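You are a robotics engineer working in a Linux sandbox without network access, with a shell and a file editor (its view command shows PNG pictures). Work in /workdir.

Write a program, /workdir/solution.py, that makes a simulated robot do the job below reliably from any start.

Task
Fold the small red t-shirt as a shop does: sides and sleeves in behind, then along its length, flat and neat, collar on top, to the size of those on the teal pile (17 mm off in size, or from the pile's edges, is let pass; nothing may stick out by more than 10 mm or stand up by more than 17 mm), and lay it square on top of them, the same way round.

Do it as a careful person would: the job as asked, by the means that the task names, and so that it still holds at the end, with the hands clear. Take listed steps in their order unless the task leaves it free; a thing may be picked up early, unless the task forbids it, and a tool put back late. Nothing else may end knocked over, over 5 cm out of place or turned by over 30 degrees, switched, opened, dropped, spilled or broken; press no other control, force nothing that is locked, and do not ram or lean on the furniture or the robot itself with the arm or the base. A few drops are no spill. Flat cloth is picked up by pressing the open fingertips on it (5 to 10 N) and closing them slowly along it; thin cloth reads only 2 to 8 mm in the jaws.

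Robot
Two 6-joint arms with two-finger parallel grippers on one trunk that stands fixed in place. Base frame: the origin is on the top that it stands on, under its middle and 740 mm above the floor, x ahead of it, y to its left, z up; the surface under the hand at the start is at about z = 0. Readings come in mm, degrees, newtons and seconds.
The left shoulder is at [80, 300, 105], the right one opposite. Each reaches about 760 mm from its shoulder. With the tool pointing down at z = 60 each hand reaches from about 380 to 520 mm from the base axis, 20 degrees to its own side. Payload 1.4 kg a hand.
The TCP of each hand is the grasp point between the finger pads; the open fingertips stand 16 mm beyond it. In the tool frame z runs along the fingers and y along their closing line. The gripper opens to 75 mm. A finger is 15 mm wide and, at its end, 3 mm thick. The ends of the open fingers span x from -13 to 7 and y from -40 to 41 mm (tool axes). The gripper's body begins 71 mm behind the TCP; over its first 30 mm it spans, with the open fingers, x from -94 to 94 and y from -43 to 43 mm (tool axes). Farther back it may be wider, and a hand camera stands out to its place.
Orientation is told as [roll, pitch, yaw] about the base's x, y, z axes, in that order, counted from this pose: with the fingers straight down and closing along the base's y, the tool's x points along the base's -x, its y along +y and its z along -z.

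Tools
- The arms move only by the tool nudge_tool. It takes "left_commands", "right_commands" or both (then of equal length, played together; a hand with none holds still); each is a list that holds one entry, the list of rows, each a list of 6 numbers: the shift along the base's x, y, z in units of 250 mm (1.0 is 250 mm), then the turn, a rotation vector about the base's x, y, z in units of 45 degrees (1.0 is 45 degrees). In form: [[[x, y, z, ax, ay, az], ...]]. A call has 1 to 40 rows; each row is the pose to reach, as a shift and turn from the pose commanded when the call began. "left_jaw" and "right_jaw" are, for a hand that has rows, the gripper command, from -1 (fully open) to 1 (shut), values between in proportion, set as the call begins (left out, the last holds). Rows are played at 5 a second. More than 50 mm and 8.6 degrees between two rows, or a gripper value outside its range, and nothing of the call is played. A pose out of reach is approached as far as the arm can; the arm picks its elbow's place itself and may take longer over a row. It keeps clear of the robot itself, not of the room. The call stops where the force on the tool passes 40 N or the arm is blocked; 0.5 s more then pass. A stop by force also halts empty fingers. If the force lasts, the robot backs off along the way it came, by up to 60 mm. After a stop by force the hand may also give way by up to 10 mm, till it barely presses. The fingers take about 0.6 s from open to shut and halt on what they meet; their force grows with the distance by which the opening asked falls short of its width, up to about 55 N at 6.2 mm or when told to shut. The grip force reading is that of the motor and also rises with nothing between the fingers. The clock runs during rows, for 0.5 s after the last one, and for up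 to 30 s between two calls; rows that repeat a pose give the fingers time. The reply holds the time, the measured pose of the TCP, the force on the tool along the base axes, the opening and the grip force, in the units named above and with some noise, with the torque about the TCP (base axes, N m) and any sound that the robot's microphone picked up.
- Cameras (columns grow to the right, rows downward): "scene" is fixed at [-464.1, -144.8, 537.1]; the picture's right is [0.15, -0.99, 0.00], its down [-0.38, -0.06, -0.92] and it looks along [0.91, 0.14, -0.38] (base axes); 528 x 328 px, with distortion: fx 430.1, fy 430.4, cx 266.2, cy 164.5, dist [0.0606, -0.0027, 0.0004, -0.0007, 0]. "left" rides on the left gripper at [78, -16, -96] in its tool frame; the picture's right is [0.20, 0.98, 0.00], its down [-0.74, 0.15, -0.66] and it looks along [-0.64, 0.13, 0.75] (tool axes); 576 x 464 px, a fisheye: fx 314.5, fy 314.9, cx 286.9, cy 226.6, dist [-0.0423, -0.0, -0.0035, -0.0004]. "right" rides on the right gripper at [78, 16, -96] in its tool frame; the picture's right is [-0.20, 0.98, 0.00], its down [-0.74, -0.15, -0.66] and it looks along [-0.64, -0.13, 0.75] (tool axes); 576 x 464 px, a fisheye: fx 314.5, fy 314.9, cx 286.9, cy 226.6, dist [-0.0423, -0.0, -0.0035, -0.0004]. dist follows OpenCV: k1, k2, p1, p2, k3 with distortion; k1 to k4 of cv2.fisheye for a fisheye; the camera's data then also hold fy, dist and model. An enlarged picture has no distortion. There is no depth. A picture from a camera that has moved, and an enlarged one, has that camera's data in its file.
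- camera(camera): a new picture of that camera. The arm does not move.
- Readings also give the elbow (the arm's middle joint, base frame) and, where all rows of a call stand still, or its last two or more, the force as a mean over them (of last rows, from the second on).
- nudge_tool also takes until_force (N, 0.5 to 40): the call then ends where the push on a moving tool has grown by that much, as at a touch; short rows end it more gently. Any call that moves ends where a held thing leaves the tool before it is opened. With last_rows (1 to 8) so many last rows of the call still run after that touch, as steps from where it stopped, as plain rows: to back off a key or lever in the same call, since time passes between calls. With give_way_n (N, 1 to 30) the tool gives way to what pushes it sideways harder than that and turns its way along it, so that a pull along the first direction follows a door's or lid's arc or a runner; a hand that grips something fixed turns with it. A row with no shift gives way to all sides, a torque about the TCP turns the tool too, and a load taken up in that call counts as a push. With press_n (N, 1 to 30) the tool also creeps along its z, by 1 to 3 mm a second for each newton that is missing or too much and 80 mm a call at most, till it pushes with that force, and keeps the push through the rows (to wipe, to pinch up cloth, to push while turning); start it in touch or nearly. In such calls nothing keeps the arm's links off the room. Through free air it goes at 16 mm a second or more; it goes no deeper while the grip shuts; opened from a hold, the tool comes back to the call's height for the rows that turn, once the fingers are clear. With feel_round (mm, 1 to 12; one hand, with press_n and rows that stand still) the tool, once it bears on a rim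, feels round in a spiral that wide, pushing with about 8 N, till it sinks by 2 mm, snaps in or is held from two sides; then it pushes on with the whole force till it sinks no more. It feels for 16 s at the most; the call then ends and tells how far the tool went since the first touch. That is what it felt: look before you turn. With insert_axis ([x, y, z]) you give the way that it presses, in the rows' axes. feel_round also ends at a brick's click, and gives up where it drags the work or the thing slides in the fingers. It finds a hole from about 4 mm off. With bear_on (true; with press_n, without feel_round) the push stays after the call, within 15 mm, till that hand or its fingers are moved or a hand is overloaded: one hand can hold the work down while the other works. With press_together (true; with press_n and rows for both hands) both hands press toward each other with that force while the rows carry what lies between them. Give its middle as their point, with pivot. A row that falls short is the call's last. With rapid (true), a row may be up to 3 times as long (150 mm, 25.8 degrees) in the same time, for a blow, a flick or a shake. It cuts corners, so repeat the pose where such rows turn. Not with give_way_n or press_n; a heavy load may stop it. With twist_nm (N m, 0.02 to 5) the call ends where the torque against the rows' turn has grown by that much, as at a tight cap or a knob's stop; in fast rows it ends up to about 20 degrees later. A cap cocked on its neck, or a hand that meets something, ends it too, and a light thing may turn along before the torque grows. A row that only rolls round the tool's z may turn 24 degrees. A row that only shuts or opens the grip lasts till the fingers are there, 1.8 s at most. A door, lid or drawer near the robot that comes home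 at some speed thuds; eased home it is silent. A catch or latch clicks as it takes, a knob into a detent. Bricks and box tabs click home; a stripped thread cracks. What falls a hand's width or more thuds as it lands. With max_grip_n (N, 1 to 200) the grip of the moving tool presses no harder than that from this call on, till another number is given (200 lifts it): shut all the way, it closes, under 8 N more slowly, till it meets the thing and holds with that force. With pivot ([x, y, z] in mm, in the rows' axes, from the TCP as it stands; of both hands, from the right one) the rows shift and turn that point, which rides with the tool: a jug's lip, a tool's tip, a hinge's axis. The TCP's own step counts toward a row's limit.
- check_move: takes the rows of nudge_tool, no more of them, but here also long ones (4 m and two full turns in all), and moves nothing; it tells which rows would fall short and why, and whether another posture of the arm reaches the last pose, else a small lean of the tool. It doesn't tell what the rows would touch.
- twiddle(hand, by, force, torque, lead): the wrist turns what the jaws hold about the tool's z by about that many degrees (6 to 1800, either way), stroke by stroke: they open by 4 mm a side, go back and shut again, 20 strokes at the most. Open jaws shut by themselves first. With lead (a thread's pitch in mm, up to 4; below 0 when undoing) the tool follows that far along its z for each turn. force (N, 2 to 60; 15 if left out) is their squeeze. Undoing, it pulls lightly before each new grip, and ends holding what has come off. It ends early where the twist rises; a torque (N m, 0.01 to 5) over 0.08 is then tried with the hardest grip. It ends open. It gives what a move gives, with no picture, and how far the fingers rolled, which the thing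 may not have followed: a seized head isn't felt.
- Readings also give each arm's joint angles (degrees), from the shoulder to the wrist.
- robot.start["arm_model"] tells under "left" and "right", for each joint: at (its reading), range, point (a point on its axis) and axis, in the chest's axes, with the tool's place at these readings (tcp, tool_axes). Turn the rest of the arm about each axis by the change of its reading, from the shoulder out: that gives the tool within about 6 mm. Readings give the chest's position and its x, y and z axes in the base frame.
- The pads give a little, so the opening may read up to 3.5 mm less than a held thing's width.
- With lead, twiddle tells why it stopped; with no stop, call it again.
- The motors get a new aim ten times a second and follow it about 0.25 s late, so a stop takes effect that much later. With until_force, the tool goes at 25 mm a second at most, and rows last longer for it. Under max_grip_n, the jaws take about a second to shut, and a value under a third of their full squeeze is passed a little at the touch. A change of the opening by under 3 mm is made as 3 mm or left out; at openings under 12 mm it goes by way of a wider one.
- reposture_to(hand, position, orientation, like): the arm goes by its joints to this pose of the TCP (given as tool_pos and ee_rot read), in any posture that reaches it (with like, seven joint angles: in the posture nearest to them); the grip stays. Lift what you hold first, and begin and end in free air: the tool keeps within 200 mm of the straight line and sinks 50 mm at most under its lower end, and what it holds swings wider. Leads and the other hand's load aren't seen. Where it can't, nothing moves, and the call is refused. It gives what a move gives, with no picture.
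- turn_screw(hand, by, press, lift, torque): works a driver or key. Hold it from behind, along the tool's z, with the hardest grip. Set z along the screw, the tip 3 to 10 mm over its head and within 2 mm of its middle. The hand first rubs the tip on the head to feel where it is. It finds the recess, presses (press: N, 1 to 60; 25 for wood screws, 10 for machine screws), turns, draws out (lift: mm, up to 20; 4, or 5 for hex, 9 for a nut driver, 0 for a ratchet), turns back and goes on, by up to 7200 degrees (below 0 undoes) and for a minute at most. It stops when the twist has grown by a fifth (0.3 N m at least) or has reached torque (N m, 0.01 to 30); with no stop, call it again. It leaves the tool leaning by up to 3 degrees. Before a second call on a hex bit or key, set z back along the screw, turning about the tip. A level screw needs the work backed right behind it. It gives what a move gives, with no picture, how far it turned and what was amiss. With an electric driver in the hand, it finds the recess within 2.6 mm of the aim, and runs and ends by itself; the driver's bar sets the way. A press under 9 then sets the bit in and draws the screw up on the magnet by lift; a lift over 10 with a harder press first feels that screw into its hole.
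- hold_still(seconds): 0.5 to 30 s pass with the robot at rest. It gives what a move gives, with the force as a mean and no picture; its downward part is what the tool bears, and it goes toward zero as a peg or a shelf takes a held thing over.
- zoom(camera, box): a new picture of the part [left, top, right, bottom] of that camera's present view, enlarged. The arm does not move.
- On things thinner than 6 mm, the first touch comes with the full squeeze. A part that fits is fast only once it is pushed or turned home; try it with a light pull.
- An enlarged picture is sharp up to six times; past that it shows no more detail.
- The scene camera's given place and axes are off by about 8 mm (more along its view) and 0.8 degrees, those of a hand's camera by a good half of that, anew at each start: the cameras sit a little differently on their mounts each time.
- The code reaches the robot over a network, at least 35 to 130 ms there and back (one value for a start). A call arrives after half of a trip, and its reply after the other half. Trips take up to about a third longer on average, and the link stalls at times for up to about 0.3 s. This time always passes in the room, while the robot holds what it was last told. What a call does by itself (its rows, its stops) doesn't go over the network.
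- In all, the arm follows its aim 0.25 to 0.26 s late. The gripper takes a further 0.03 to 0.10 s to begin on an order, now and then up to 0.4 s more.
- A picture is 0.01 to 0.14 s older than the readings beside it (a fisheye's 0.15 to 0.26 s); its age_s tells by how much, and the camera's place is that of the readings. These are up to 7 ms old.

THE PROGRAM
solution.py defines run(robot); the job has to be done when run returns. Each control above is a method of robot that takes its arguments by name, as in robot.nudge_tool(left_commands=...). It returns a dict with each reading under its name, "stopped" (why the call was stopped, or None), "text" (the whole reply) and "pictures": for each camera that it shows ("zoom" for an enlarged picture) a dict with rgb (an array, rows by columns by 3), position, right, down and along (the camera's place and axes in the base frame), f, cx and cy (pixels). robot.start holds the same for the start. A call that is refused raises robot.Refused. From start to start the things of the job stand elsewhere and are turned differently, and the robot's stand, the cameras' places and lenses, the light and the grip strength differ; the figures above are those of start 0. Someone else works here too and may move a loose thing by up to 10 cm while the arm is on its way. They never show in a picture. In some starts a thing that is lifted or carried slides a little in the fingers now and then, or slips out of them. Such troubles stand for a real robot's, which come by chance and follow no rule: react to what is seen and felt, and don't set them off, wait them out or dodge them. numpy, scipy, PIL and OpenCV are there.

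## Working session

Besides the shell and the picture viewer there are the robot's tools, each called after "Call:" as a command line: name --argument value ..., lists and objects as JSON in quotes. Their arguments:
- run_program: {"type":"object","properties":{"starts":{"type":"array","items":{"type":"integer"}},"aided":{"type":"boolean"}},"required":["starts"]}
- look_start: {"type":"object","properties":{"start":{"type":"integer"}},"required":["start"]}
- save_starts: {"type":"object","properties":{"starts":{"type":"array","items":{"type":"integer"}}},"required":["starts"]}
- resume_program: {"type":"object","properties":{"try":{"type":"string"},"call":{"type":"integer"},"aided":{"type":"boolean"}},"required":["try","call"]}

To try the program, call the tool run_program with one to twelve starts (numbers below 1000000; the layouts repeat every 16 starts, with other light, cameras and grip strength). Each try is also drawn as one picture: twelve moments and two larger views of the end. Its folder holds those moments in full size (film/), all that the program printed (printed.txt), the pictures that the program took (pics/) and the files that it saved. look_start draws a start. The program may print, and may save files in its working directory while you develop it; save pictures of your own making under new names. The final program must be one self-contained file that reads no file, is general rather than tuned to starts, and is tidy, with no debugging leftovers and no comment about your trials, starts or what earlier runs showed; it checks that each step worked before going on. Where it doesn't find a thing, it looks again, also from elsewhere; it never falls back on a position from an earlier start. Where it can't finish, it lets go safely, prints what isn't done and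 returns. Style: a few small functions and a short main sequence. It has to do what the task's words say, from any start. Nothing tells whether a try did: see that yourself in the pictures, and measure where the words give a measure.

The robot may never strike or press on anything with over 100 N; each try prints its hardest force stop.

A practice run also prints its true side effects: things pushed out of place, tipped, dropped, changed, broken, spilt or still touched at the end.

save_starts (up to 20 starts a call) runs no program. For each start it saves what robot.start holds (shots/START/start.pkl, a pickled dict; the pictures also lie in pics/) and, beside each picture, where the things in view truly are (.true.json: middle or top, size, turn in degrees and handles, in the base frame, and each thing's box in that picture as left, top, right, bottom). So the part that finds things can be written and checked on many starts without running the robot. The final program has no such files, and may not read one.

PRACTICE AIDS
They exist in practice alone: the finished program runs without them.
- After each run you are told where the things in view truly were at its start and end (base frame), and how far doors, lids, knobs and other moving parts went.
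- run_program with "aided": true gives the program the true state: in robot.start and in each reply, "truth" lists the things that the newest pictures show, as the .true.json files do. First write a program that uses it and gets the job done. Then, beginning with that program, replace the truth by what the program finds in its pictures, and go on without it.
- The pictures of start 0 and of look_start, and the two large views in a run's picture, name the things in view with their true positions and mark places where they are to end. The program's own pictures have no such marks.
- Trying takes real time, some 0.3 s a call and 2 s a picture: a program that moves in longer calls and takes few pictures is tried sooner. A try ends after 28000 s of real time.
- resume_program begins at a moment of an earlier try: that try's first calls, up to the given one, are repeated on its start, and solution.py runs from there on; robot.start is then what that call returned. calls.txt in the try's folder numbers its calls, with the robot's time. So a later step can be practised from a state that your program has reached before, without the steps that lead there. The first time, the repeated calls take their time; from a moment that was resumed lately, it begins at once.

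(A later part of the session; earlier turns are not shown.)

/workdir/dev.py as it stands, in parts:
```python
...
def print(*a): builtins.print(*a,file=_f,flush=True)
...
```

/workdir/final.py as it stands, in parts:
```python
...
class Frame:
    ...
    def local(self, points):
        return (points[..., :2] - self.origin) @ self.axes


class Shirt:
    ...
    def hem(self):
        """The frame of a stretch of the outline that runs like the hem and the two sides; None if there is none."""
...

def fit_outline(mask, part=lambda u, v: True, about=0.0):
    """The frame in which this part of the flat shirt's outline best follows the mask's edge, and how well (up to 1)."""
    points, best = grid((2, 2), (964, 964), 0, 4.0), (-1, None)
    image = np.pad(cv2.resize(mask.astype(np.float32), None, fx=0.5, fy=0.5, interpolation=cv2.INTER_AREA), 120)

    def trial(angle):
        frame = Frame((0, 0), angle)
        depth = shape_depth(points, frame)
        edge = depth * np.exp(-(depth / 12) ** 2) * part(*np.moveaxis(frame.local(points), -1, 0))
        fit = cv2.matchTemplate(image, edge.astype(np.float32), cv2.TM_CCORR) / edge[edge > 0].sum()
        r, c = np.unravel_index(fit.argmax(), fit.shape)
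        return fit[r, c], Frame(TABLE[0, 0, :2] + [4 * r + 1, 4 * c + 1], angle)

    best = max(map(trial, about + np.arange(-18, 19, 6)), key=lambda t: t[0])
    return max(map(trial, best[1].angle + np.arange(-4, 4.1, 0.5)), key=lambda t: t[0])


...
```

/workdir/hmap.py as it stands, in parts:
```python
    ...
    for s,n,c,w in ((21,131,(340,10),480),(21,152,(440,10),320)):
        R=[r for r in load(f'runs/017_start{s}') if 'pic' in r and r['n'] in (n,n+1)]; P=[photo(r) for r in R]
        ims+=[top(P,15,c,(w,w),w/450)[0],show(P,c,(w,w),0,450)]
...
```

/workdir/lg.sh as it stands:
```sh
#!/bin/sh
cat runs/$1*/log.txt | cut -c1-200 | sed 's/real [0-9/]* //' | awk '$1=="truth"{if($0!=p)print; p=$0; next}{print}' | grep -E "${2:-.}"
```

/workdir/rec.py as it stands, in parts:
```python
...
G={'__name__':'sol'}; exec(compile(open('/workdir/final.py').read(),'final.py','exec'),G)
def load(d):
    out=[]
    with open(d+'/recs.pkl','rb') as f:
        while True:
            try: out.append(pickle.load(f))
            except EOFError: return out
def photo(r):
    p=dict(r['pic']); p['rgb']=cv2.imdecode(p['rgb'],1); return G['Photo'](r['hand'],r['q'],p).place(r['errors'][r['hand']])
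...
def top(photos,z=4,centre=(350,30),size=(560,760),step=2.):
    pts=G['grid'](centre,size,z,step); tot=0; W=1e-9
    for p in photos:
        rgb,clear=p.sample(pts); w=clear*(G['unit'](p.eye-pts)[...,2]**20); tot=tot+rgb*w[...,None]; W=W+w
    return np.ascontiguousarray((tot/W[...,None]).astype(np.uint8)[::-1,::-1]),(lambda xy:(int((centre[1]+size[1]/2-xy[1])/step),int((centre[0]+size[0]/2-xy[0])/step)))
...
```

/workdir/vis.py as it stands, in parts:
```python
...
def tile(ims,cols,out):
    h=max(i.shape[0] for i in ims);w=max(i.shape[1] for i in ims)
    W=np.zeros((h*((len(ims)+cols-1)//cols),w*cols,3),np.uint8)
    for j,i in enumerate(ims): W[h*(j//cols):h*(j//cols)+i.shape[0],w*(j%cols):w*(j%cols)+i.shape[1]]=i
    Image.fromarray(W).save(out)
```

Call:
resume_program --try "017_start18" --call 154 --aided true

```text
start 18: the program ran to its end; ended at 339 s after 39 calls; force stops 0; side effects: none; picture: runs/026_start18/film.png
truly, at the start (base frame, mm): small red t-shirt middle [303.0, -112.0, 43.0], its own corners (two of the hem, then the upper outer ends) [[319.0, -81.0, 8.0], [315.0, -140.0, 7.0], [339.0, -201.0, 7.0], [256.0, -67.0, 7.0]], the middle of its top edge [301.0, -146.0, 59.0], 16% lying open; shallow washing basket middle [307.0, -122.0, 28.0], turned 96.0 degrees; folded teal t-shirt middle [254.0, 532.0, 31.0], turned 107.0 degrees; folded teal t-shirt middle [252.0, 536.0, 10.0], turned 104.0 degrees
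truly, at the end (base frame, mm): small red t-shirt middle [319.0, -7.0, 13.0], its own corners (two of the hem, then the upper outer ends) [[235.0, -53.0, 9.0], [254.0, 33.0, 7.0], [290.0, -1.0, 9.0], [290.0, -36.0, 5.0]], the middle of its top edge [210.0, -17.0, 2.0], 29% lying open; shallow washing basket middle [217.0, -321.0, 28.0], turned 88.0 degrees
```

```bash
cd /workdir; ./lg.sh 026 'SIZE|TEXT|EXC|n=1 |sweep|truth|n=3'; O=h K=1 python3 sh.py 450 026; python3 -c "
from PIL import Image; import numpy as np,vis
vis.tile([np.array(Image.open(f)) for f in ('v/a.png','v/b.png')],1,'v/a.png')"
```

```text
#1 t=276 z_fold/measure/overview n=3 | l 317,151,413 -48,28,58 F0,1,0 w74.9 g0 | r 323,-148,416 48,28,-58 F0,-1,1 w74.5 g0 
   truth 114,-46,4 138,48,8 445,32,15 433,8,18 neck 520,-15,2 open 0.57 top 43.0
   SIZE 438,206 317,9 0 widths [196, 202, 202, 194, 198, 194]
#9 t=293 z_fold/grab/pinch_end/pinch/pinch n=1 | l 504,86,17 -6,-25,-89 F1,2,8 w4.2 g60 | r 500,-74,16 8,-27,89 F1,-1,8 w3.8 g20 
   truth 117,-47,4 142,50,9 456,27,12 439,12,17 neck 516,-14,2 open 0.55 top 42.0
#12 t=298 z_fold/sweep n=21 | l 282,93,432 48,-51,-125 F2,1,5 w3.8 g60 | r 282,-75,434 -44,-51,123 F-2,-2,-5 w3.5 g19 
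   truth 255,2,45 230,40,53 273,26,377 254,24,356 neck 304,-7,432 open 0.1 top 456.0
#14 t=307 z_fold/sweep n=37 | l 243,85,51 35,-31,-103 F2,-1,2 w3.8 g60 | r 242,-86,49 -33,-29,102 F2,3,1 w3.5 g20 
   truth 236,-51,16 253,34,6 290,1,14 291,-35,5 neck 250,-21,49 open 0.26 top 57.0
#17 t=308 z_fold/let_go/let_go n=1 | l 242,87,49 35,-31,-103 F1,-1,0 w27.6 g0 | r 243,-87,49 -33,-29,102 F1,0,0 w27.6 g0 
   truth 235,-52,10 254,33,7 291,0,9 291,-35,6 neck 215,-20,2 open 0.29 top 45.0
   SIZE 220,205 318,-6 -2 widths [180, 200, 202, 204, 194, 180]
#25 t=323 pat n=3 | r 256,-57,23 0,3,3 F1,1,7 w25.5 g0 
#28 t=326 pat n=3 | r 297,-57,25 1,2,3 F0,1,4 w25.9 g0 
#31 t=330 pat n=3 | r 338,-62,24 1,2,3 F0,1,3 w25.9 g0 
#34 t=333 pat n=3 | r 375,-61,23 1,3,2 F0,0,4 w25.9 g0 
#36 t=335 pat n=3 | r 379,-61,169 7,-7,3 F-5,-3,-4 w25.9 g0 
   truth 235,-53,9 254,33,7 290,-1,9 290,-36,5 neck 210,-17,2 open 0.29 top 41.0
   SIZE 223,205 316,-7 -2 widths [184, 198, 200, 202, 196, 186]
```

View /workdir/v/a.png

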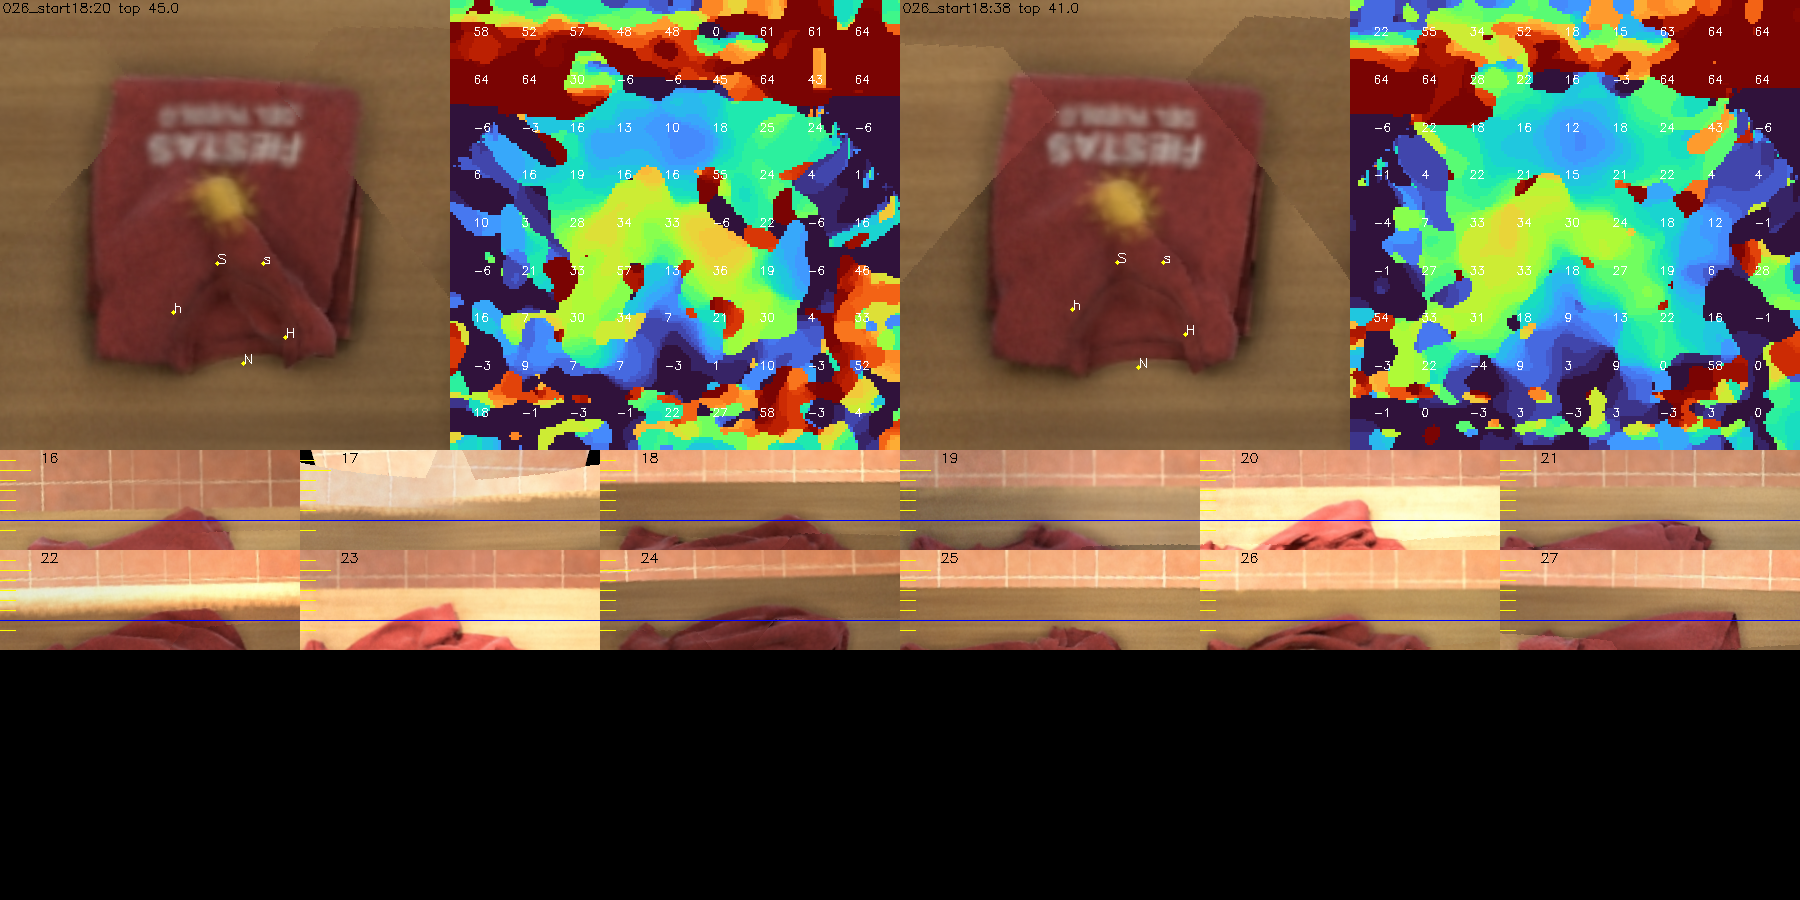

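```bash
cd /workdir
python3 - <<'E'
from rec import *
ims=[]
for s in (16,18,20,21,22,23,24,25,26,27):
    R=load(f'runs/017_start{s}'); k=0
    for i,r in enumerate(R):
        if 'pic' in r and r['hand']=='left' and r['where'].endswith('spread/overview'):
            P=[photo(r),photo(R[i+1])]; S=G['Shirt'](P); h=S.hem()
            if h and abs(h.angle)<45:
                sc,f=G['fit_outline'](S.mask); im,px=top(P,4,(340,10),(560,520),2.4)
                cv2.polylines(im,[np.array([px(f(*p)) for p in G['OUTLINE']])],True,(255,255,0),1)
                u,v=f.local(S.points).T
                cv2.putText(im,f"{s}:{r['n']} {sc:.2f} L{np.ptp(u):.0f}",(2,12),0,.45,(0,0,0)); ims.append(im)
                print(s,r['n'],round(sc,2),[int(np.ptp(v[abs(u-a)<3])) for a in (40,100,160,220)],int(u.min()),int(u.max()),int(v.min()),int(v.max()),len(S.points)*4)
vis.tile(ims,8,'v/a.png')
E
```

```text
16 96 0.82 [318, 320, 324, 322] -4 417 -206 208 139584
18 96 0.78 [324, 324, 322, 312] 7 430 -202 212 136952
20 83 0.69 [320, 320, 322, 310] 16 432 -212 210 134612
21 83 0.75 [318, 318, 320, 318] 11 432 -202 200 136016
22 96 0.93 [318, 318, 320, 320] 1 435 -209 199 141520
22 112 0.93 [320, 320, 320, 318] -3 437 -205 203 141840
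23 96 0.71 [314, 316, 318, 316] 9 434 -200 200 133728
24 96 0.91 [320, 320, 320, 316] -3 437 -205 215 143064
24 112 0.9 [318, 318, 320, 316] -3 442 -207 212 142192
25 96 0.92 [320, 318, 320, 318] -4 432 -209 214 143136
25 112 0.9 [316, 316, 322, 320] -6 439 -209 214 143768
```

View /workdir/v/a.png

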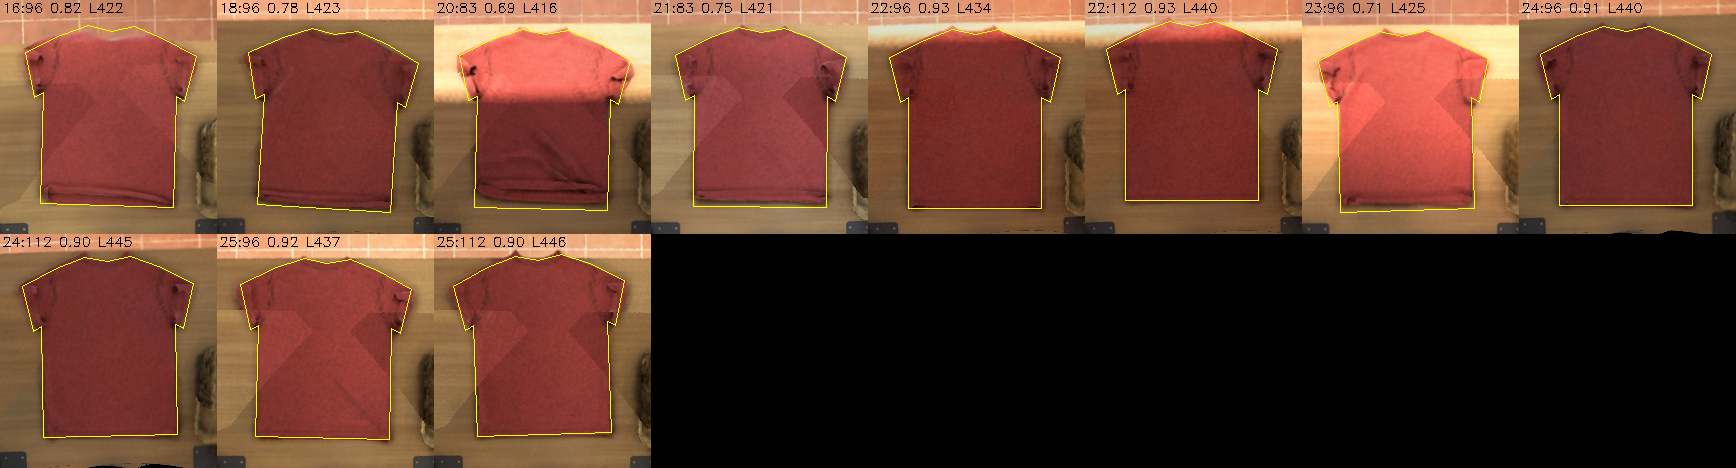

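```bash
cd /workdir; cat build.sh; wc -l src/*; cat src/a_arm.py src/b_see.py
```

```text
#!/bin/sh
cd /workdir; cat src/a_arm.py src/b_see.py src/c_find.py src/d_rig.py src/e_spread.py $(ls src/[f-y]_*.py 2>/dev/null) > final.py; cat final.py src/z_dev.py > solution.py
   93 src/a_arm.py
  170 src/b_see.py
  135 src/c_find.py
  122 src/d_rig.py
  182 src/e_spread.py
  137 src/f_fold.py
   92 src/y_exp.py
   49 src/z_dev.py
  980 total
"""Take the red t-shirt from the basket, spread it, fold it and lay it on the teal pile.

Lengths are in mm and angles in degrees. A pose is a (point, axes) pair in the base frame.
"""
import cv2
import numpy as np
from scipy.spatial.transform import Rotation

HANDS = ("left", "right")
SIDE = {"left": 1.0, "right": -1.0}
X, Y, Z = np.eye(3)


class Failed(Exception):
    """A step did not work out."""


def turn(axis, angle):
    x, y, z = axis
    cross = np.array([[0, -z, y], [z, 0, -x], [-y, x, 0]])
    a = np.radians(angle)
    return np.eye(3) + np.sin(a) * cross + (1 - np.cos(a)) * cross @ cross


def unit(v):
    return v / np.linalg.norm(v, axis=-1, keepdims=True)


def heading(v):
    return np.degrees(np.arctan2(v[1], v[0]))


def along(angle):
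    return turn(Z, angle)[:2, 0]


def at(xy, z):
    return np.array([xy[0], xy[1], z], float)


# ---------------------------------------------------------------- the arms

DOWN = np.diag([-1.0, 1.0, -1.0])
FLANGE = turn(Y, 90)
TOOL = np.array([44, 0, 166.3])
LIMITS = np.array([[-148, 173], [-88, 118], [2, 175], [-88, 88], [2, 178], [-118, 118]])
GIVE = np.array([0, 0.04, 0.02, 0.2, 0.5, 0])    # degrees per N m of gravity load
PLAY = np.array([0, 0.37, 0, 0.08, 0.05, 0])     # backlash that this load takes up
TOUCH = 16                                       # the TCP's height with the fingertips on the table


def base(hand):
    return np.array([60, 300 * SIDE[hand], 105])


def chain(hand, q):
    """The joints' axes, a point on each, and the tool's pose at these joint angles."""
    s = SIDE[hand]
    links = [(-s * Z, q[0], [20, 0, 0]), (Y, q[1], [0, 0, 264]), (Y, q[2] - 90, [245, 0, 60]),
             (Y, q[3], [74, 0, 0]), (s * Z, q[4] - 90, [0, 0, 0]), (-s * X, q[5], FLANGE @ TOOL)]
    p, R, axes, points = base(hand), np.eye(3), [], []
    for axis, angle, link in links:
        axes.append(R @ axis)
        points.append(p)
        R = R @ turn(axis, angle)
        p = p + R @ link
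    return np.array(axes), np.array(points), p, R @ FLANGE


def inverse(hand, p, R):
    """Joint angles of a pose, limits aside; None where the arm is too short."""
    wrist = p - R @ TOOL - base(hand)
    M = turn(Z, -heading(wrist)) @ R @ FLANGE.T
    pitch, yaw = np.arctan2(-M[2, 0], M[0, 0]), np.arcsin(np.clip(M[1, 0], -1, 1))
    roll = np.arctan2(-M[1, 2], M[1, 1])
    out, up = np.hypot(*wrist[:2]) - 20 - 74 * np.cos(pitch), wrist[2] + 74 * np.sin(pitch)
    span, fore = np.hypot(out, up), np.hypot(245, 60)
    if not 60 < span < 264 + fore - 8:
        return None
    shoulder = np.arctan2(out, up) - np.arccos((264 ** 2 + span ** 2 - fore ** 2) / (528 * span))
    elbow = np.pi - np.arccos((264 ** 2 + fore ** 2 - span ** 2) / (528 * fore)) + np.arctan2(60, 245)
    s = SIDE[hand]
    q = np.degrees([0, shoulder, elbow, pitch - shoulder - elbow, s * yaw, -s * roll])
    return q + [-s * heading(wrist), 0, 0, 90, 90, 0]


def sag(hand, q):
    """How far gravity bends each joint beyond its reading."""
    axes, points, _, R = chain(hand, q)
    centres = np.vstack([(points[1:4] + points[2:5]) / 2, points[4] + R @ [0, 0, 20], points[4] + R @ [30, 0, 80]])
    weights = np.outer([11.8, 9.8, 4.4, 3.9, 6.9], -Z / 1000)
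    load = np.array([0] + [np.cross(centres[j:] - points[j + 1], weights[j:]).sum(0) @ axes[j + 1] for j in range(5)])
    return GIVE * load + PLAY * np.tanh(load / 0.05)


# ---------------------------------------------------------------- pictures

GRIPPER = np.array([(-97, -87), (-267, 73), (-227, 173), (-187, 240), (183, 240), (218, 153), (208, 78), (91, -55),
                    (63, -32), (43, 123), (-17, 123), (-37, 153), (-107, 148), (-82, 23), (-67, -72)]) / 314.5


class Photo:
    """A hand camera's picture; place() sets where the camera truly was."""

    def __init__(self, hand, q, picture):
        self.hand, self.q, self.sag, self.rgb = hand, q, sag(hand, q), picture["rgb"]
        self.focal = np.array([picture["f"], picture["fy"]])
        self.centre = np.array([picture["cx"], picture["cy"]])
        self.lens = np.r_[picture["dist"][::-1], 1]
        p, R = chain(hand, q)[2:]
        self.mount = R.T @ (picture["position"] - p), R.T @ np.c_[picture["right"], picture["down"], picture["along"]]
        self.clear = np.zeros(self.rgb.shape[:2], np.uint8)
        cv2.circle(self.clear, self.centre.astype(int), int(0.98 * self.focal[0]), 1, -1)
        cv2.fillPoly(self.clear, [(GRIPPER * [SIDE[hand], 1] * self.focal + self.centre).astype(np.int32)], 0)

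    def place(self, error):
        """error: six joint offsets, then the mount's shift and turn. Also sets how the camera moves with these."""
        axes, points, p, R = chain(self.hand, self.q + self.sag + error[:6])
        self.eye = p + R @ (self.mount[0] + error[6:9])
        self.axes = R @ self.mount[1] @ Rotation.from_rotvec(error[9:], degrees=True).as_matrix()
        self.slope = np.block([[np.radians(axes.T), 0 * R, np.radians(self.axes)],
                               [np.radians(np.cross(axes, self.eye - points).T), R, 0 * R]])
        return self

    def rays(self, pixels):
        xy = (pixels - self.centre) / self.focal
        angle = bent = np.linalg.norm(xy, axis=1) + 1e-9
        for _ in range(6):
            angle = bent / np.polyval(self.lens, angle ** 2)
        return np.c_[xy * (np.sin(angle) / bent)[:, None], np.cos(angle)]

    def sample(self, points):
        """The colours at a grid of points, and which of them are in clear view."""
        local = (points - self.eye) @ self.axes
        off = np.hypot(local[..., 0], local[..., 1]) + 1e-9
        angle = np.minimum(np.arctan2(off, local[..., 2]), 1.3)
        scale = angle * np.polyval(self.lens, angle ** 2) / off
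        pixels = (local[..., :2] * scale[..., None] * self.focal + self.centre).astype(np.float32)
        return (cv2.remap(self.rgb, pixels, None, cv2.INTER_LINEAR).astype(np.float32),
                cv2.remap(self.clear, pixels, None, cv2.INTER_NEAREST) > 0)


def grid(centre, size, z, step=2.0):
    """Points on a level plane; rows run along x and columns along y."""
    x, y = (np.arange(c - s / 2, c + s / 2, step) for c, s in zip(centre, size))
    return np.stack(np.meshgrid(x, y, [z], indexing="ij"), -1)[:, :, 0]


def tint(rgb):
    """Hue in degrees from red, and saturation."""
    r, g, b = np.moveaxis(cv2.GaussianBlur(rgb, (0, 0), 0.6), -1, 0)
    top = np.maximum(np.maximum(r, g), b)
    return np.degrees(np.arctan2(1.732 * (g - b), 2 * r - g - b)), 1 - np.minimum(np.minimum(r, g), b) / (top + 1e-3)


def is_red(rgb):
    hue, saturation = tint(rgb)
    return (hue > -25) & (hue < np.where(rgb[..., 0] > 245, 20, 12)) & (saturation > 0.28)


def is_teal(rgb):
    hue, saturation = tint(rgb)
    return (np.abs(hue) > 120) & (saturation > 0.2) & (rgb[..., 1] > 0.8 * rgb[..., 2])


def vote(photos, points, test):
    """Where the pictures that see a point clearly agree that it passes the test, and where any of them sees it."""
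    yes, seen = np.zeros(points.shape[:2]), np.zeros(points.shape[:2])
    for photo in photos:
        rgb, clear = photo.sample(points)
        weight = clear * (unit(photo.eye - points)[..., 2] ** 6)
        yes += weight * test(rgb)
        seen += weight
    return yes > 0.5 * seen, seen > 0.02


def patch(mask):
    """The largest patch of a mask with its holes filled."""
    mask = cv2.morphologyEx(mask.astype(np.uint8), cv2.MORPH_OPEN, np.ones((3, 3)))
    outlines = cv2.findContours(cv2.morphologyEx(mask, cv2.MORPH_CLOSE, np.ones((3, 3))), cv2.RETR_EXTERNAL, cv2.CHAIN_APPROX_NONE)[0]
    filled = np.zeros_like(mask)
    if outlines:
        cv2.drawContours(filled, [max(outlines, key=cv2.contourArea)], -1, 1, -1)
    return filled > 0


# ---------------------------------------------------------------- calibration

ERROR_SPREAD = np.tile([1.2, 0.6, 0.8, 2.5, 1.7, 2.2, 3.5, 3.5, 3.5, 0.3, 0.3, 0.3], 2)


def match_features(photos):
    """Rows of (photo, other photo, ray, other ray) for points that both show."""
    sift, found, rows = cv2.SIFT_create(1000, contrastThreshold=0.012), [], []
    for photo in photos:
        points, marks = sift.detectAndCompute(cv2.cvtColor(photo.rgb, cv2.COLOR_RGB2GRAY), photo.clear)
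        if len(points) > 20:
            found.append((photos.index(photo), photo.rays(cv2.KeyPoint_convert(points)), np.sqrt(marks / marks.sum(1, keepdims=True))))
    for n, (i, rays, marks) in enumerate(found):
        for j, other_rays, other_marks in found[:n]:
            likeness, each = marks @ other_marks.T, np.arange(len(rays))
            best = likeness.argmax(1)
            good, score = likeness.argmax(0)[best] == each, likeness[each, best]
            likeness[each, best] = 0
            skew = np.cross(rays @ photos[i].axes.T, other_rays[best] @ photos[j].axes.T) @ unit(photos[i].eye - photos[j].eye)
            good &= (1 - score < 0.6 * (1 - likeness.max(1))) & (np.abs(skew) < 0.17)
            if good.sum() >= 8:
                rows += [np.r_[i, j, a, b] for a, b in zip(rays[good], other_rays[best[good]])]
    return rows


def match_grain(photos):
    """The same for patches of the table's grain that both arms see."""
    points, views, rows = grid((350, 50), (500, 700), 0), [], []
    for i, photo in enumerate(photos):
        rgb, clear = photo.sample(points)
        grain = cv2.GaussianBlur(np.log(rgb[..., 1] + rgb[..., 2] + 10), (0, 0), 1.5, sigmaY=0.6)
        grain -= cv2.GaussianBlur(grain, (0, 0), 4)
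        clear &= (np.abs(grain) < 0.06) & (unit(photo.eye - points)[..., 2] > 0.7)
        views.append((i, photo, grain * clear, cv2.blur(clear.astype(np.float32), (40, 40)) > 0.98))
    for i, left, grain, clear in (v for v in views if v[1].hand == "left"):
        for j, right, other, other_clear in (v for v in views if v[1].hand == "right"):
            for r, c in 34 + 20 * np.argwhere((clear & other_clear)[34:-34:20, 34:-34:20]):
                fit = cv2.matchTemplate(other[r - 34:r + 34, c - 20:c + 20], grain[r - 20:r + 20, c - 20:c + 20], cv2.TM_CCOEFF_NORMED)[:, 0]
                k = fit.argmax()
                if fit[k] > 0.6 and 0 < k < 28:
                    shift = 2 * (k - 14) + (fit[k - 1] - fit[k + 1]) / (fit[k - 1] - 2 * fit[k] + fit[k + 1])
                    rows.append(np.r_[i, j, unit(points[r, c] - left.eye) @ left.axes, unit(points[r, c] + shift * X - right.eye) @ right.axes])
    return rows


def fit_errors(photos, rows):
    """Joint offsets and camera mounts that make matched rays meet and keep the fingertips' height as it is read."""
    rows, errors = np.array(rows), np.zeros(24)
    i, j = rows[:, :2].T.astype(int)
    part = {"left": slice(0, 12), "right": slice(12, 24)}
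    for tolerance in (20, 10, 5, 3, 2, 2, 2, 2, 1, 1):
        slopes = np.zeros((len(photos), 6, 24))
        for photo, slope in zip(photos, slopes):
            slope[:, part[photo.hand]] = photo.place(errors[part[photo.hand]]).slope
        eyes, axes = np.array([p.eye for p in photos]), np.array([p.axes for p in photos])
        a, b = np.einsum("nij,nj->ni", axes[i], rows[:, 2:5]), np.einsum("nij,nj->ni", axes[j], rows[:, 5:])
        apart = np.linalg.norm(eyes[i] - eyes[j], axis=1, keepdims=True)
        line, normal = (eyes[i] - eyes[j]) / apart, np.cross(a, b)
        skew, by_a, by_b = (normal * line).sum(1), np.cross(b, line), np.cross(line, a)
        by_eye = (normal - skew[:, None] * line) / apart
        to_pixels = 314 / np.sqrt((by_a ** 2 + by_b ** 2).sum(1) + 1e-4)
        J = to_pixels[:, None] * (np.einsum("nk,nkp->np", np.c_[np.cross(a, by_a), by_eye], slopes[i])
                                  + np.einsum("nk,nkp->np", np.c_[np.cross(b, by_b), -by_eye], slopes[j]))
        miss = skew * to_pixels
        weight = 1 / (1 + (miss / tolerance) ** 2) / max(2, tolerance) ** 2
        H, g = J.T @ (J * weight[:, None]) + np.diag(ERROR_SPREAD ** -2), J.T @ (weight * miss) + errors / ERROR_SPREAD ** 2
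        for hand in HANDS:
            for x, y, sunk in ((250, 170, 0), (420, 150, -2)):
                q = inverse(hand, np.array([x, y * SIDE[hand], 0]), DOWN)
                joint_axes, points, p, _ = chain(hand, q + sag(hand, q) + errors[part[hand]][:6])
                row = np.zeros(24)
                row[part[hand]][:6] = np.radians(np.cross(joint_axes, p - points)[:, 2])
                H, g = H + np.outer(row, row) / 2, g + row * (p[2] - sunk) / 2
        errors = errors - np.linalg.solve(H, g)
    for photo in photos:
        photo.place(errors[part[photo.hand]])
    return {hand: errors[part[hand]] for hand in HANDS}, np.median(np.abs(miss))
```

```bash
cd /workdir; cat src/c_find.py src/d_rig.py
```

```text
# ---------------------------------------------------------------- basket and pile

BASKET, RIM = np.array([235.0, 215.0]), 55
PILE_TOP = 42


def find_basket(photos, near):
    """Centre and heading of the rim: a light band round a darker inside."""
    points, total, count = grid(near, (560, 560), RIM), 0, 1e-6
    for photo in photos:
        rgb, clear = photo.sample(points)
        clear &= ~is_red(rgb) & (unit(photo.eye - points)[..., 2] > 0.7)
        light = np.log(rgb.sum(-1) + 30) * clear
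        total += clear * np.clip(light - cv2.GaussianBlur(light, (0, 0), 4) / (cv2.GaussianBlur(clear * 1.0, (0, 0), 4) + 1e-6), -0.1, 0.1)
        count += clear
    relief, local, best = (total / count).astype(np.float32), grid((0, 0), (322, 322), 0)[..., :2] + 1, (0, None, None)
    for yaw in range(0, 180, 2):
        inset = BASKET / 2 - np.abs(local @ turn(Z, yaw)[:2, :2])
        depth = np.where(inset.max(-1) > 25, inset.min(-1), -99)
        band = ((0 < depth) & (depth < 7)) - 7 / 12 * ((9 < depth) & (depth < 21))
        fit = cv2.matchTemplate(relief, band.astype(np.float32), cv2.TM_CCORR) / (band > 0).sum()
        r, c = np.unravel_index(fit.argmax(), fit.shape)
        if fit[r, c] > best[0]:
            best = fit[r, c], points[r + 80, c + 80, :2], yaw
    return best


def find_pile(photos, near):
    """Centre of the pile, the heading from its collar end to its folded end, and its length and width."""
    points = grid(near, (640, 640), PILE_TOP - 10)
    teal, seen = vote(photos, points, is_teal)
    top = patch(teal)
    if top.sum() * 4 < 20000:
        return None
    centre, size, yaw = cv2.minAreaRect(points[top][:, :2].astype(np.float32))
    inside = (np.abs((points[..., :2] - centre) @ turn(Z, yaw)[:2, :2]) < np.array(size) / 2 - 22).all(-1)
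    text = (points[inside & seen & ~teal][:, :2] - centre).sum(0)
    yaw = max(yaw + np.arange(0, 360, 90), key=lambda a: along(a) @ text)
    return np.array(centre), (yaw + 180) % 360 - 180, np.sort(size)[::-1]


# ---------------------------------------------------------------- the shirt's outline

VIEW = (350, -40), (640, 920)
TABLE = grid(*VIEW, 0)
HALF = np.array([(0, 160), (266, 160), (255, 180), (362, 205), (405, 122), (430, 55), (418, 0)], float)
OUTLINE = np.vstack([HALF, HALF[-2::-1] * [1, -1]])    # u from the hem to the collar, v to the left of that


class Frame:
    """Level axes: u along a heading from an origin, v to its left."""

    def __init__(self, origin, angle):
        self.origin, self.angle, self.axes = np.array(origin), (angle + 180) % 360 - 180, turn(Z, angle)[:2, :2]

    def __call__(self, u, v):
        return self.origin + self.axes @ [u, v]

    def local(self, points):
        return (points[..., :2] - self.origin) @ self.axes


class Shirt:
    """The red cloth as these pictures show it at this height."""

    def __init__(self, photos, z=4):
        red = vote(photos, grid(*VIEW, z), is_red)[0]
        self.mask = patch(red)
        self.points = TABLE[self.mask][:, :2]
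        self.shows_print = np.count_nonzero(cv2.erode(self.mask.astype(np.uint8), np.ones((7, 7))) & ~red) > 150

    def tip(self, far):
        """The spot at which to pinch the tip where far is greatest, and the heading in which that tip points."""
        tip = self.points[far.argmax()]
        away = np.linalg.norm(self.points - tip, axis=1)
        return self.points[away < 32].mean(0), heading(tip - self.points[away < 70].mean(0))

    def flap(self):
        """The tip that sticks out farthest from the bulk of the cloth."""
        depth = depth_in(self.mask)
        return self.tip(-depth_in(depth >= min(44, 0.7 * depth.max()))[self.mask])

    def edge(self, start, angle):
        """The point where the cloth ends on the way from start along this heading."""
        u, v = Frame(start, angle).local(self.points).T
        return start + along(angle) * (u[np.abs(v) < 5].max(initial=0) + 1)

    def hem(self):
        """The frame of a stretch of the outline that runs like the hem and the two sides; None if there is none."""
        outline = cv2.findContours(self.mask.astype(np.uint8), cv2.RETR_EXTERNAL, cv2.CHAIN_APPROX_NONE)[0][0]
        columns, rows = cv2.approxPolyDP(outline, 2, True)[:, 0].T
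        outline = np.append(TABLE[rows, columns, :2] @ [1, 1j], TABLE[rows[0], columns[0], :2] @ [1, 1j])
        run, best = np.r_[0, np.cumsum(np.abs(np.diff(outline)))], (12.5, None)
        for width in (290, 305, 320):
            way = np.linspace(0, 280 + width, 60)
            model = np.interp(way, [0, 140, 140 + width, 280 + width], np.array([140, 0, 0, 140]) + 0.5j * width * np.array([1, 1, -1, -1]))
            parts = np.interp(np.arange(0, run[-1], 4)[:, None] + way, run, outline, period=run[-1])
            turns = np.exp(1j * np.angle(parts @ (model - model.mean()).conj()))
            origins = parts - turns[:, None] * model
            k = origins.std(1).argmin()
            if origins[k].std() < best[0]:
                best = origins[k].std(), Frame((origins[k].mean().real, origins[k].mean().imag), np.angle(turns[k], deg=True))
        return best[1]


def depth_in(mask, step=2.0):
    """How far each cell lies inside the mask; below zero outside it."""
    inside, outside = (cv2.distanceTransform(m.astype(np.uint8), cv2.DIST_L2, 5) for m in (mask, ~mask))
    return step * np.where(mask, inside - 0.5, 0.5 - outside)


def shape_depth(points, frame):
    """How far each of a grid's points lies inside the flat shirt in this frame."""
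    corners = (OUTLINE @ frame.axes.T + frame.origin - points[0, 0, :2]) / (points[1, 0, 0] - points[0, 0, 0])
    mask = cv2.fillPoly(np.zeros(points.shape[:2], np.uint8), [np.round(16 * corners[:, ::-1]).astype(np.int32)], 1, shift=4)
    return depth_in(mask > 0, points[1, 0, 0] - points[0, 0, 0])


def fit_outline(mask, part=lambda u, v: True, about=0.0):
    """The frame in which this part of the flat shirt's outline best follows the mask's edge, and how well (up to 1)."""
    points, best = grid((2, 2), (964, 964), 0, 4.0), (-1, None)
    image = np.pad(cv2.resize(mask.astype(np.float32), None, fx=0.5, fy=0.5, interpolation=cv2.INTER_AREA), 120)

    def trial(angle):
        frame = Frame((0, 0), angle)
        depth = shape_depth(points, frame)
        edge = depth * np.exp(-(depth / 12) ** 2) * part(*np.moveaxis(frame.local(points), -1, 0))
        fit = cv2.matchTemplate(image, edge.astype(np.float32), cv2.TM_CCORR) / edge[edge > 0].sum()
        r, c = np.unravel_index(fit.argmax(), fit.shape)
        return fit[r, c], Frame(TABLE[0, 0, :2] + [4 * r + 1, 4 * c + 1], angle)

    best = max(map(trial, about + np.arange(-18, 19, 6)), key=lambda t: t[0])
    return max(map(trial, best[1].angle + np.arange(-4, 4.1, 0.5)), key=lambda t: t[0])


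# ---------------------------------------------------------------- moving and looking

CAMERA = np.array([78, 0, -96])
ABOVE = [-10, 68, 82, 51, 89]
SURVEY = [[5, 0, 80, 70, 80, 30], [6, 2, 73, 81, 54, 91], [-20, -12, 75, 81, 60, 90], [0, 20, 70, 75, 60, 100],
          [10, 28, 65, 40, 75, 0], [15, -25, 90, 70, 95, 0], [-15, -20, 110, 35, 55, 60],
          [-10, 20, 65, 60, 115, -90], [-35, 10, 80, 55, 125, -60], [-65, -15, 79, 81, 75, 99]]
OPEN = 75


class Rig:
    """The robot, with its readings corrected by the calibration."""

    def __init__(self, robot):
        self.robot, self.state = robot, dict(robot.start)
        self.errors = {hand: np.zeros(12) for hand in HANDS}
        self.aim = {hand: np.zeros(3) for hand in HANDS}

    def reading(self, hand):
        return np.delete(self.state[hand + "_joint angles"], 2)

    def place(self, hand):
        q = self.reading(hand)
        return chain(hand, q + sag(hand, q) + self.errors[hand][:6])[2]

    def holds(self, hand):
        return 0.8 < self.state[hand + "_width"] < 25

    def joints(self, hand, p, R):
        """The readings at which the tool has this pose; None where it can't take it."""
        q = inverse(hand, p, R)
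        camera = p + R @ CAMERA
        if q is None or (camera[2] < 260 and np.hypot(*(camera - base(hand))[:2]) < 108):
            return None
        q = q - self.errors[hand][:6]
        return q - sag(hand, q) if np.all((q > LIMITS[:, 0] + 3) & (q < LIMITS[:, 1] - 3)) else None

    def upright(self, hand, stop):
        """The joints for a stop: x, y, z, yaw, and the degrees by which the tool's top tilts toward x and y.

        The tool leans in or out beyond that as little as the reach needs.
        """
        p, yaw, tilt = np.array(stop[:3], float), stop[3], np.r_[stop[4:], 0, 0]
        out = heading(p - base(hand))
        roll = 110 + np.degrees(TOOL[0] / np.hypot(*(p - base(hand))[:2])) / 2
        R = Rotation.from_rotvec([-tilt[1], tilt[0], 0], degrees=True).as_matrix() @ turn(Z, out + np.clip(yaw - out, -roll, roll)) @ DOWN
        for lean in sorted(range(-39, 112, 3), key=abs):
            q = self.joints(hand, p, turn(at(along(out - 90), 0), lean) @ R)
            if q is not None:
                return q
        raise Failed(f"the {hand} hand does not reach {p.round()}")

    def nudge(self, rows, jaws=None, **options):
        for hand in rows:
            options[hand + "_commands"] = [np.array(rows[hand], float).tolist()]
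            if jaws is not None:
                options[hand + "_jaw"] = 1 - 2 * jaws / OPEN
        self.state.update(self.robot.nudge_tool(**options))

    def stay(self, hands, rows=1, **options):
        self.nudge({hand: np.zeros((rows, 6)) for hand in hands}, **options)

    def follow(self, routes, step=45, **options):
        """Play equally long lists of joint angles, in rows no longer than step."""
        hands = list(routes)
        stops = np.array([[self.reading(hand), *routes[hand]] for hand in hands]).swapaxes(0, 1)
        poses = [[chain(hand, q)[2:] for hand, q in zip(hands, stops[0])]]
        for a, b in zip(stops, stops[1:]):
            for count in range(1, 200):
                part = [[chain(hand, q)[2:] for hand, q in zip(hands, a + (b - a) * (k + 1) / count)] for k in range(count)]
                if all(np.linalg.norm(p - p0) < step and np.trace(R @ R0.T) > 1 + 2 * np.cos(np.radians(8.3))
                       for before, after in zip(poses[-1:] + part, part) for (p0, R0), (p, R) in zip(before, after)):
                    break
            poses += part
        for first in range(0, len(poses) - 1, 40):
            self.nudge({hand: [np.r_[(row[n][0] - poses[first][n][0]) / 250,
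                                     Rotation.from_matrix(row[n][1] @ poses[first][n][1].T).as_rotvec(degrees=True) / 45]
                               for row in poses[first + 1:first + 41]] for n, hand in enumerate(hands)}, **options)
            if self.state["stopped"]:
                raise Failed(self.state["stopped"])
        for hand, (p, _) in zip(hands, poses[-1]):
            if np.linalg.norm(self.state[hand + "_tool_pos"] - p) > 60:
                raise Failed(f"the {hand} arm stopped short of {p.round()}")

    def go(self, paths, **options):
        """Move the hands together from stop to stop, by their joints."""
        self.follow({hand: [self.upright(hand, stop) for stop in path] for hand, path in paths.items()}, **options)
        self.aim.update({hand: np.r_[path[-1], 0, 0][3:6] for hand, path in paths.items()})

    def carry(self, paths, step=45, **options):
        """The same along straight legs."""
        stops = np.array([[np.r_[self.place(hand), self.aim[hand]], *(np.r_[stop, 0, 0][:6] for stop in path)]
                          for hand, path in paths.items()]).swapaxes(0, 1)
        counts = np.linalg.norm(np.diff(stops, axis=0)[..., :3], axis=2).max(1) // (step - 5) + 1
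        fine = np.vstack([np.linspace(a, b, int(count) + 1)[1:] for a, b, count in zip(stops, stops[1:], counts)])
        self.go(dict(zip(paths, fine.swapaxes(0, 1))), step=step, **options)

    def photo(self, hand):
        picture = self.robot.camera(camera=hand)["pictures"][hand]
        return Photo(hand, self.reading(hand), picture).place(self.errors[hand])

    def look(self, postures):
        """Pictures from these joint angles, with the hands open."""
        self.follow({hand: [q, q, q] for hand, q in postures.items()}, jaws=OPEN)
        return [self.photo(hand) for hand in postures]

    def look_at(self, targets):
        """Pictures from high above these points, which lie in the part of the view that the fingers leave clear."""
        return self.look({hand: [-45 - SIDE[hand] * heading(at(target, 0) - base(hand)), *ABOVE] for hand, target in targets.items()})


def calibrate(rig):
    """Look round with both hands and work out from the pictures how far the readings are off."""
    photos = [photo for q in SURVEY for photo in rig.look({hand: q for hand in HANDS})]
    rows = match_features(photos)
    if len(rows) < 300:
        raise Failed("the pictures show too little to calibrate the arms")
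    fit_errors(photos, rows)
    rig.errors, miss = fit_errors(photos, rows + 3 * match_grain(photos))
    return photos
```

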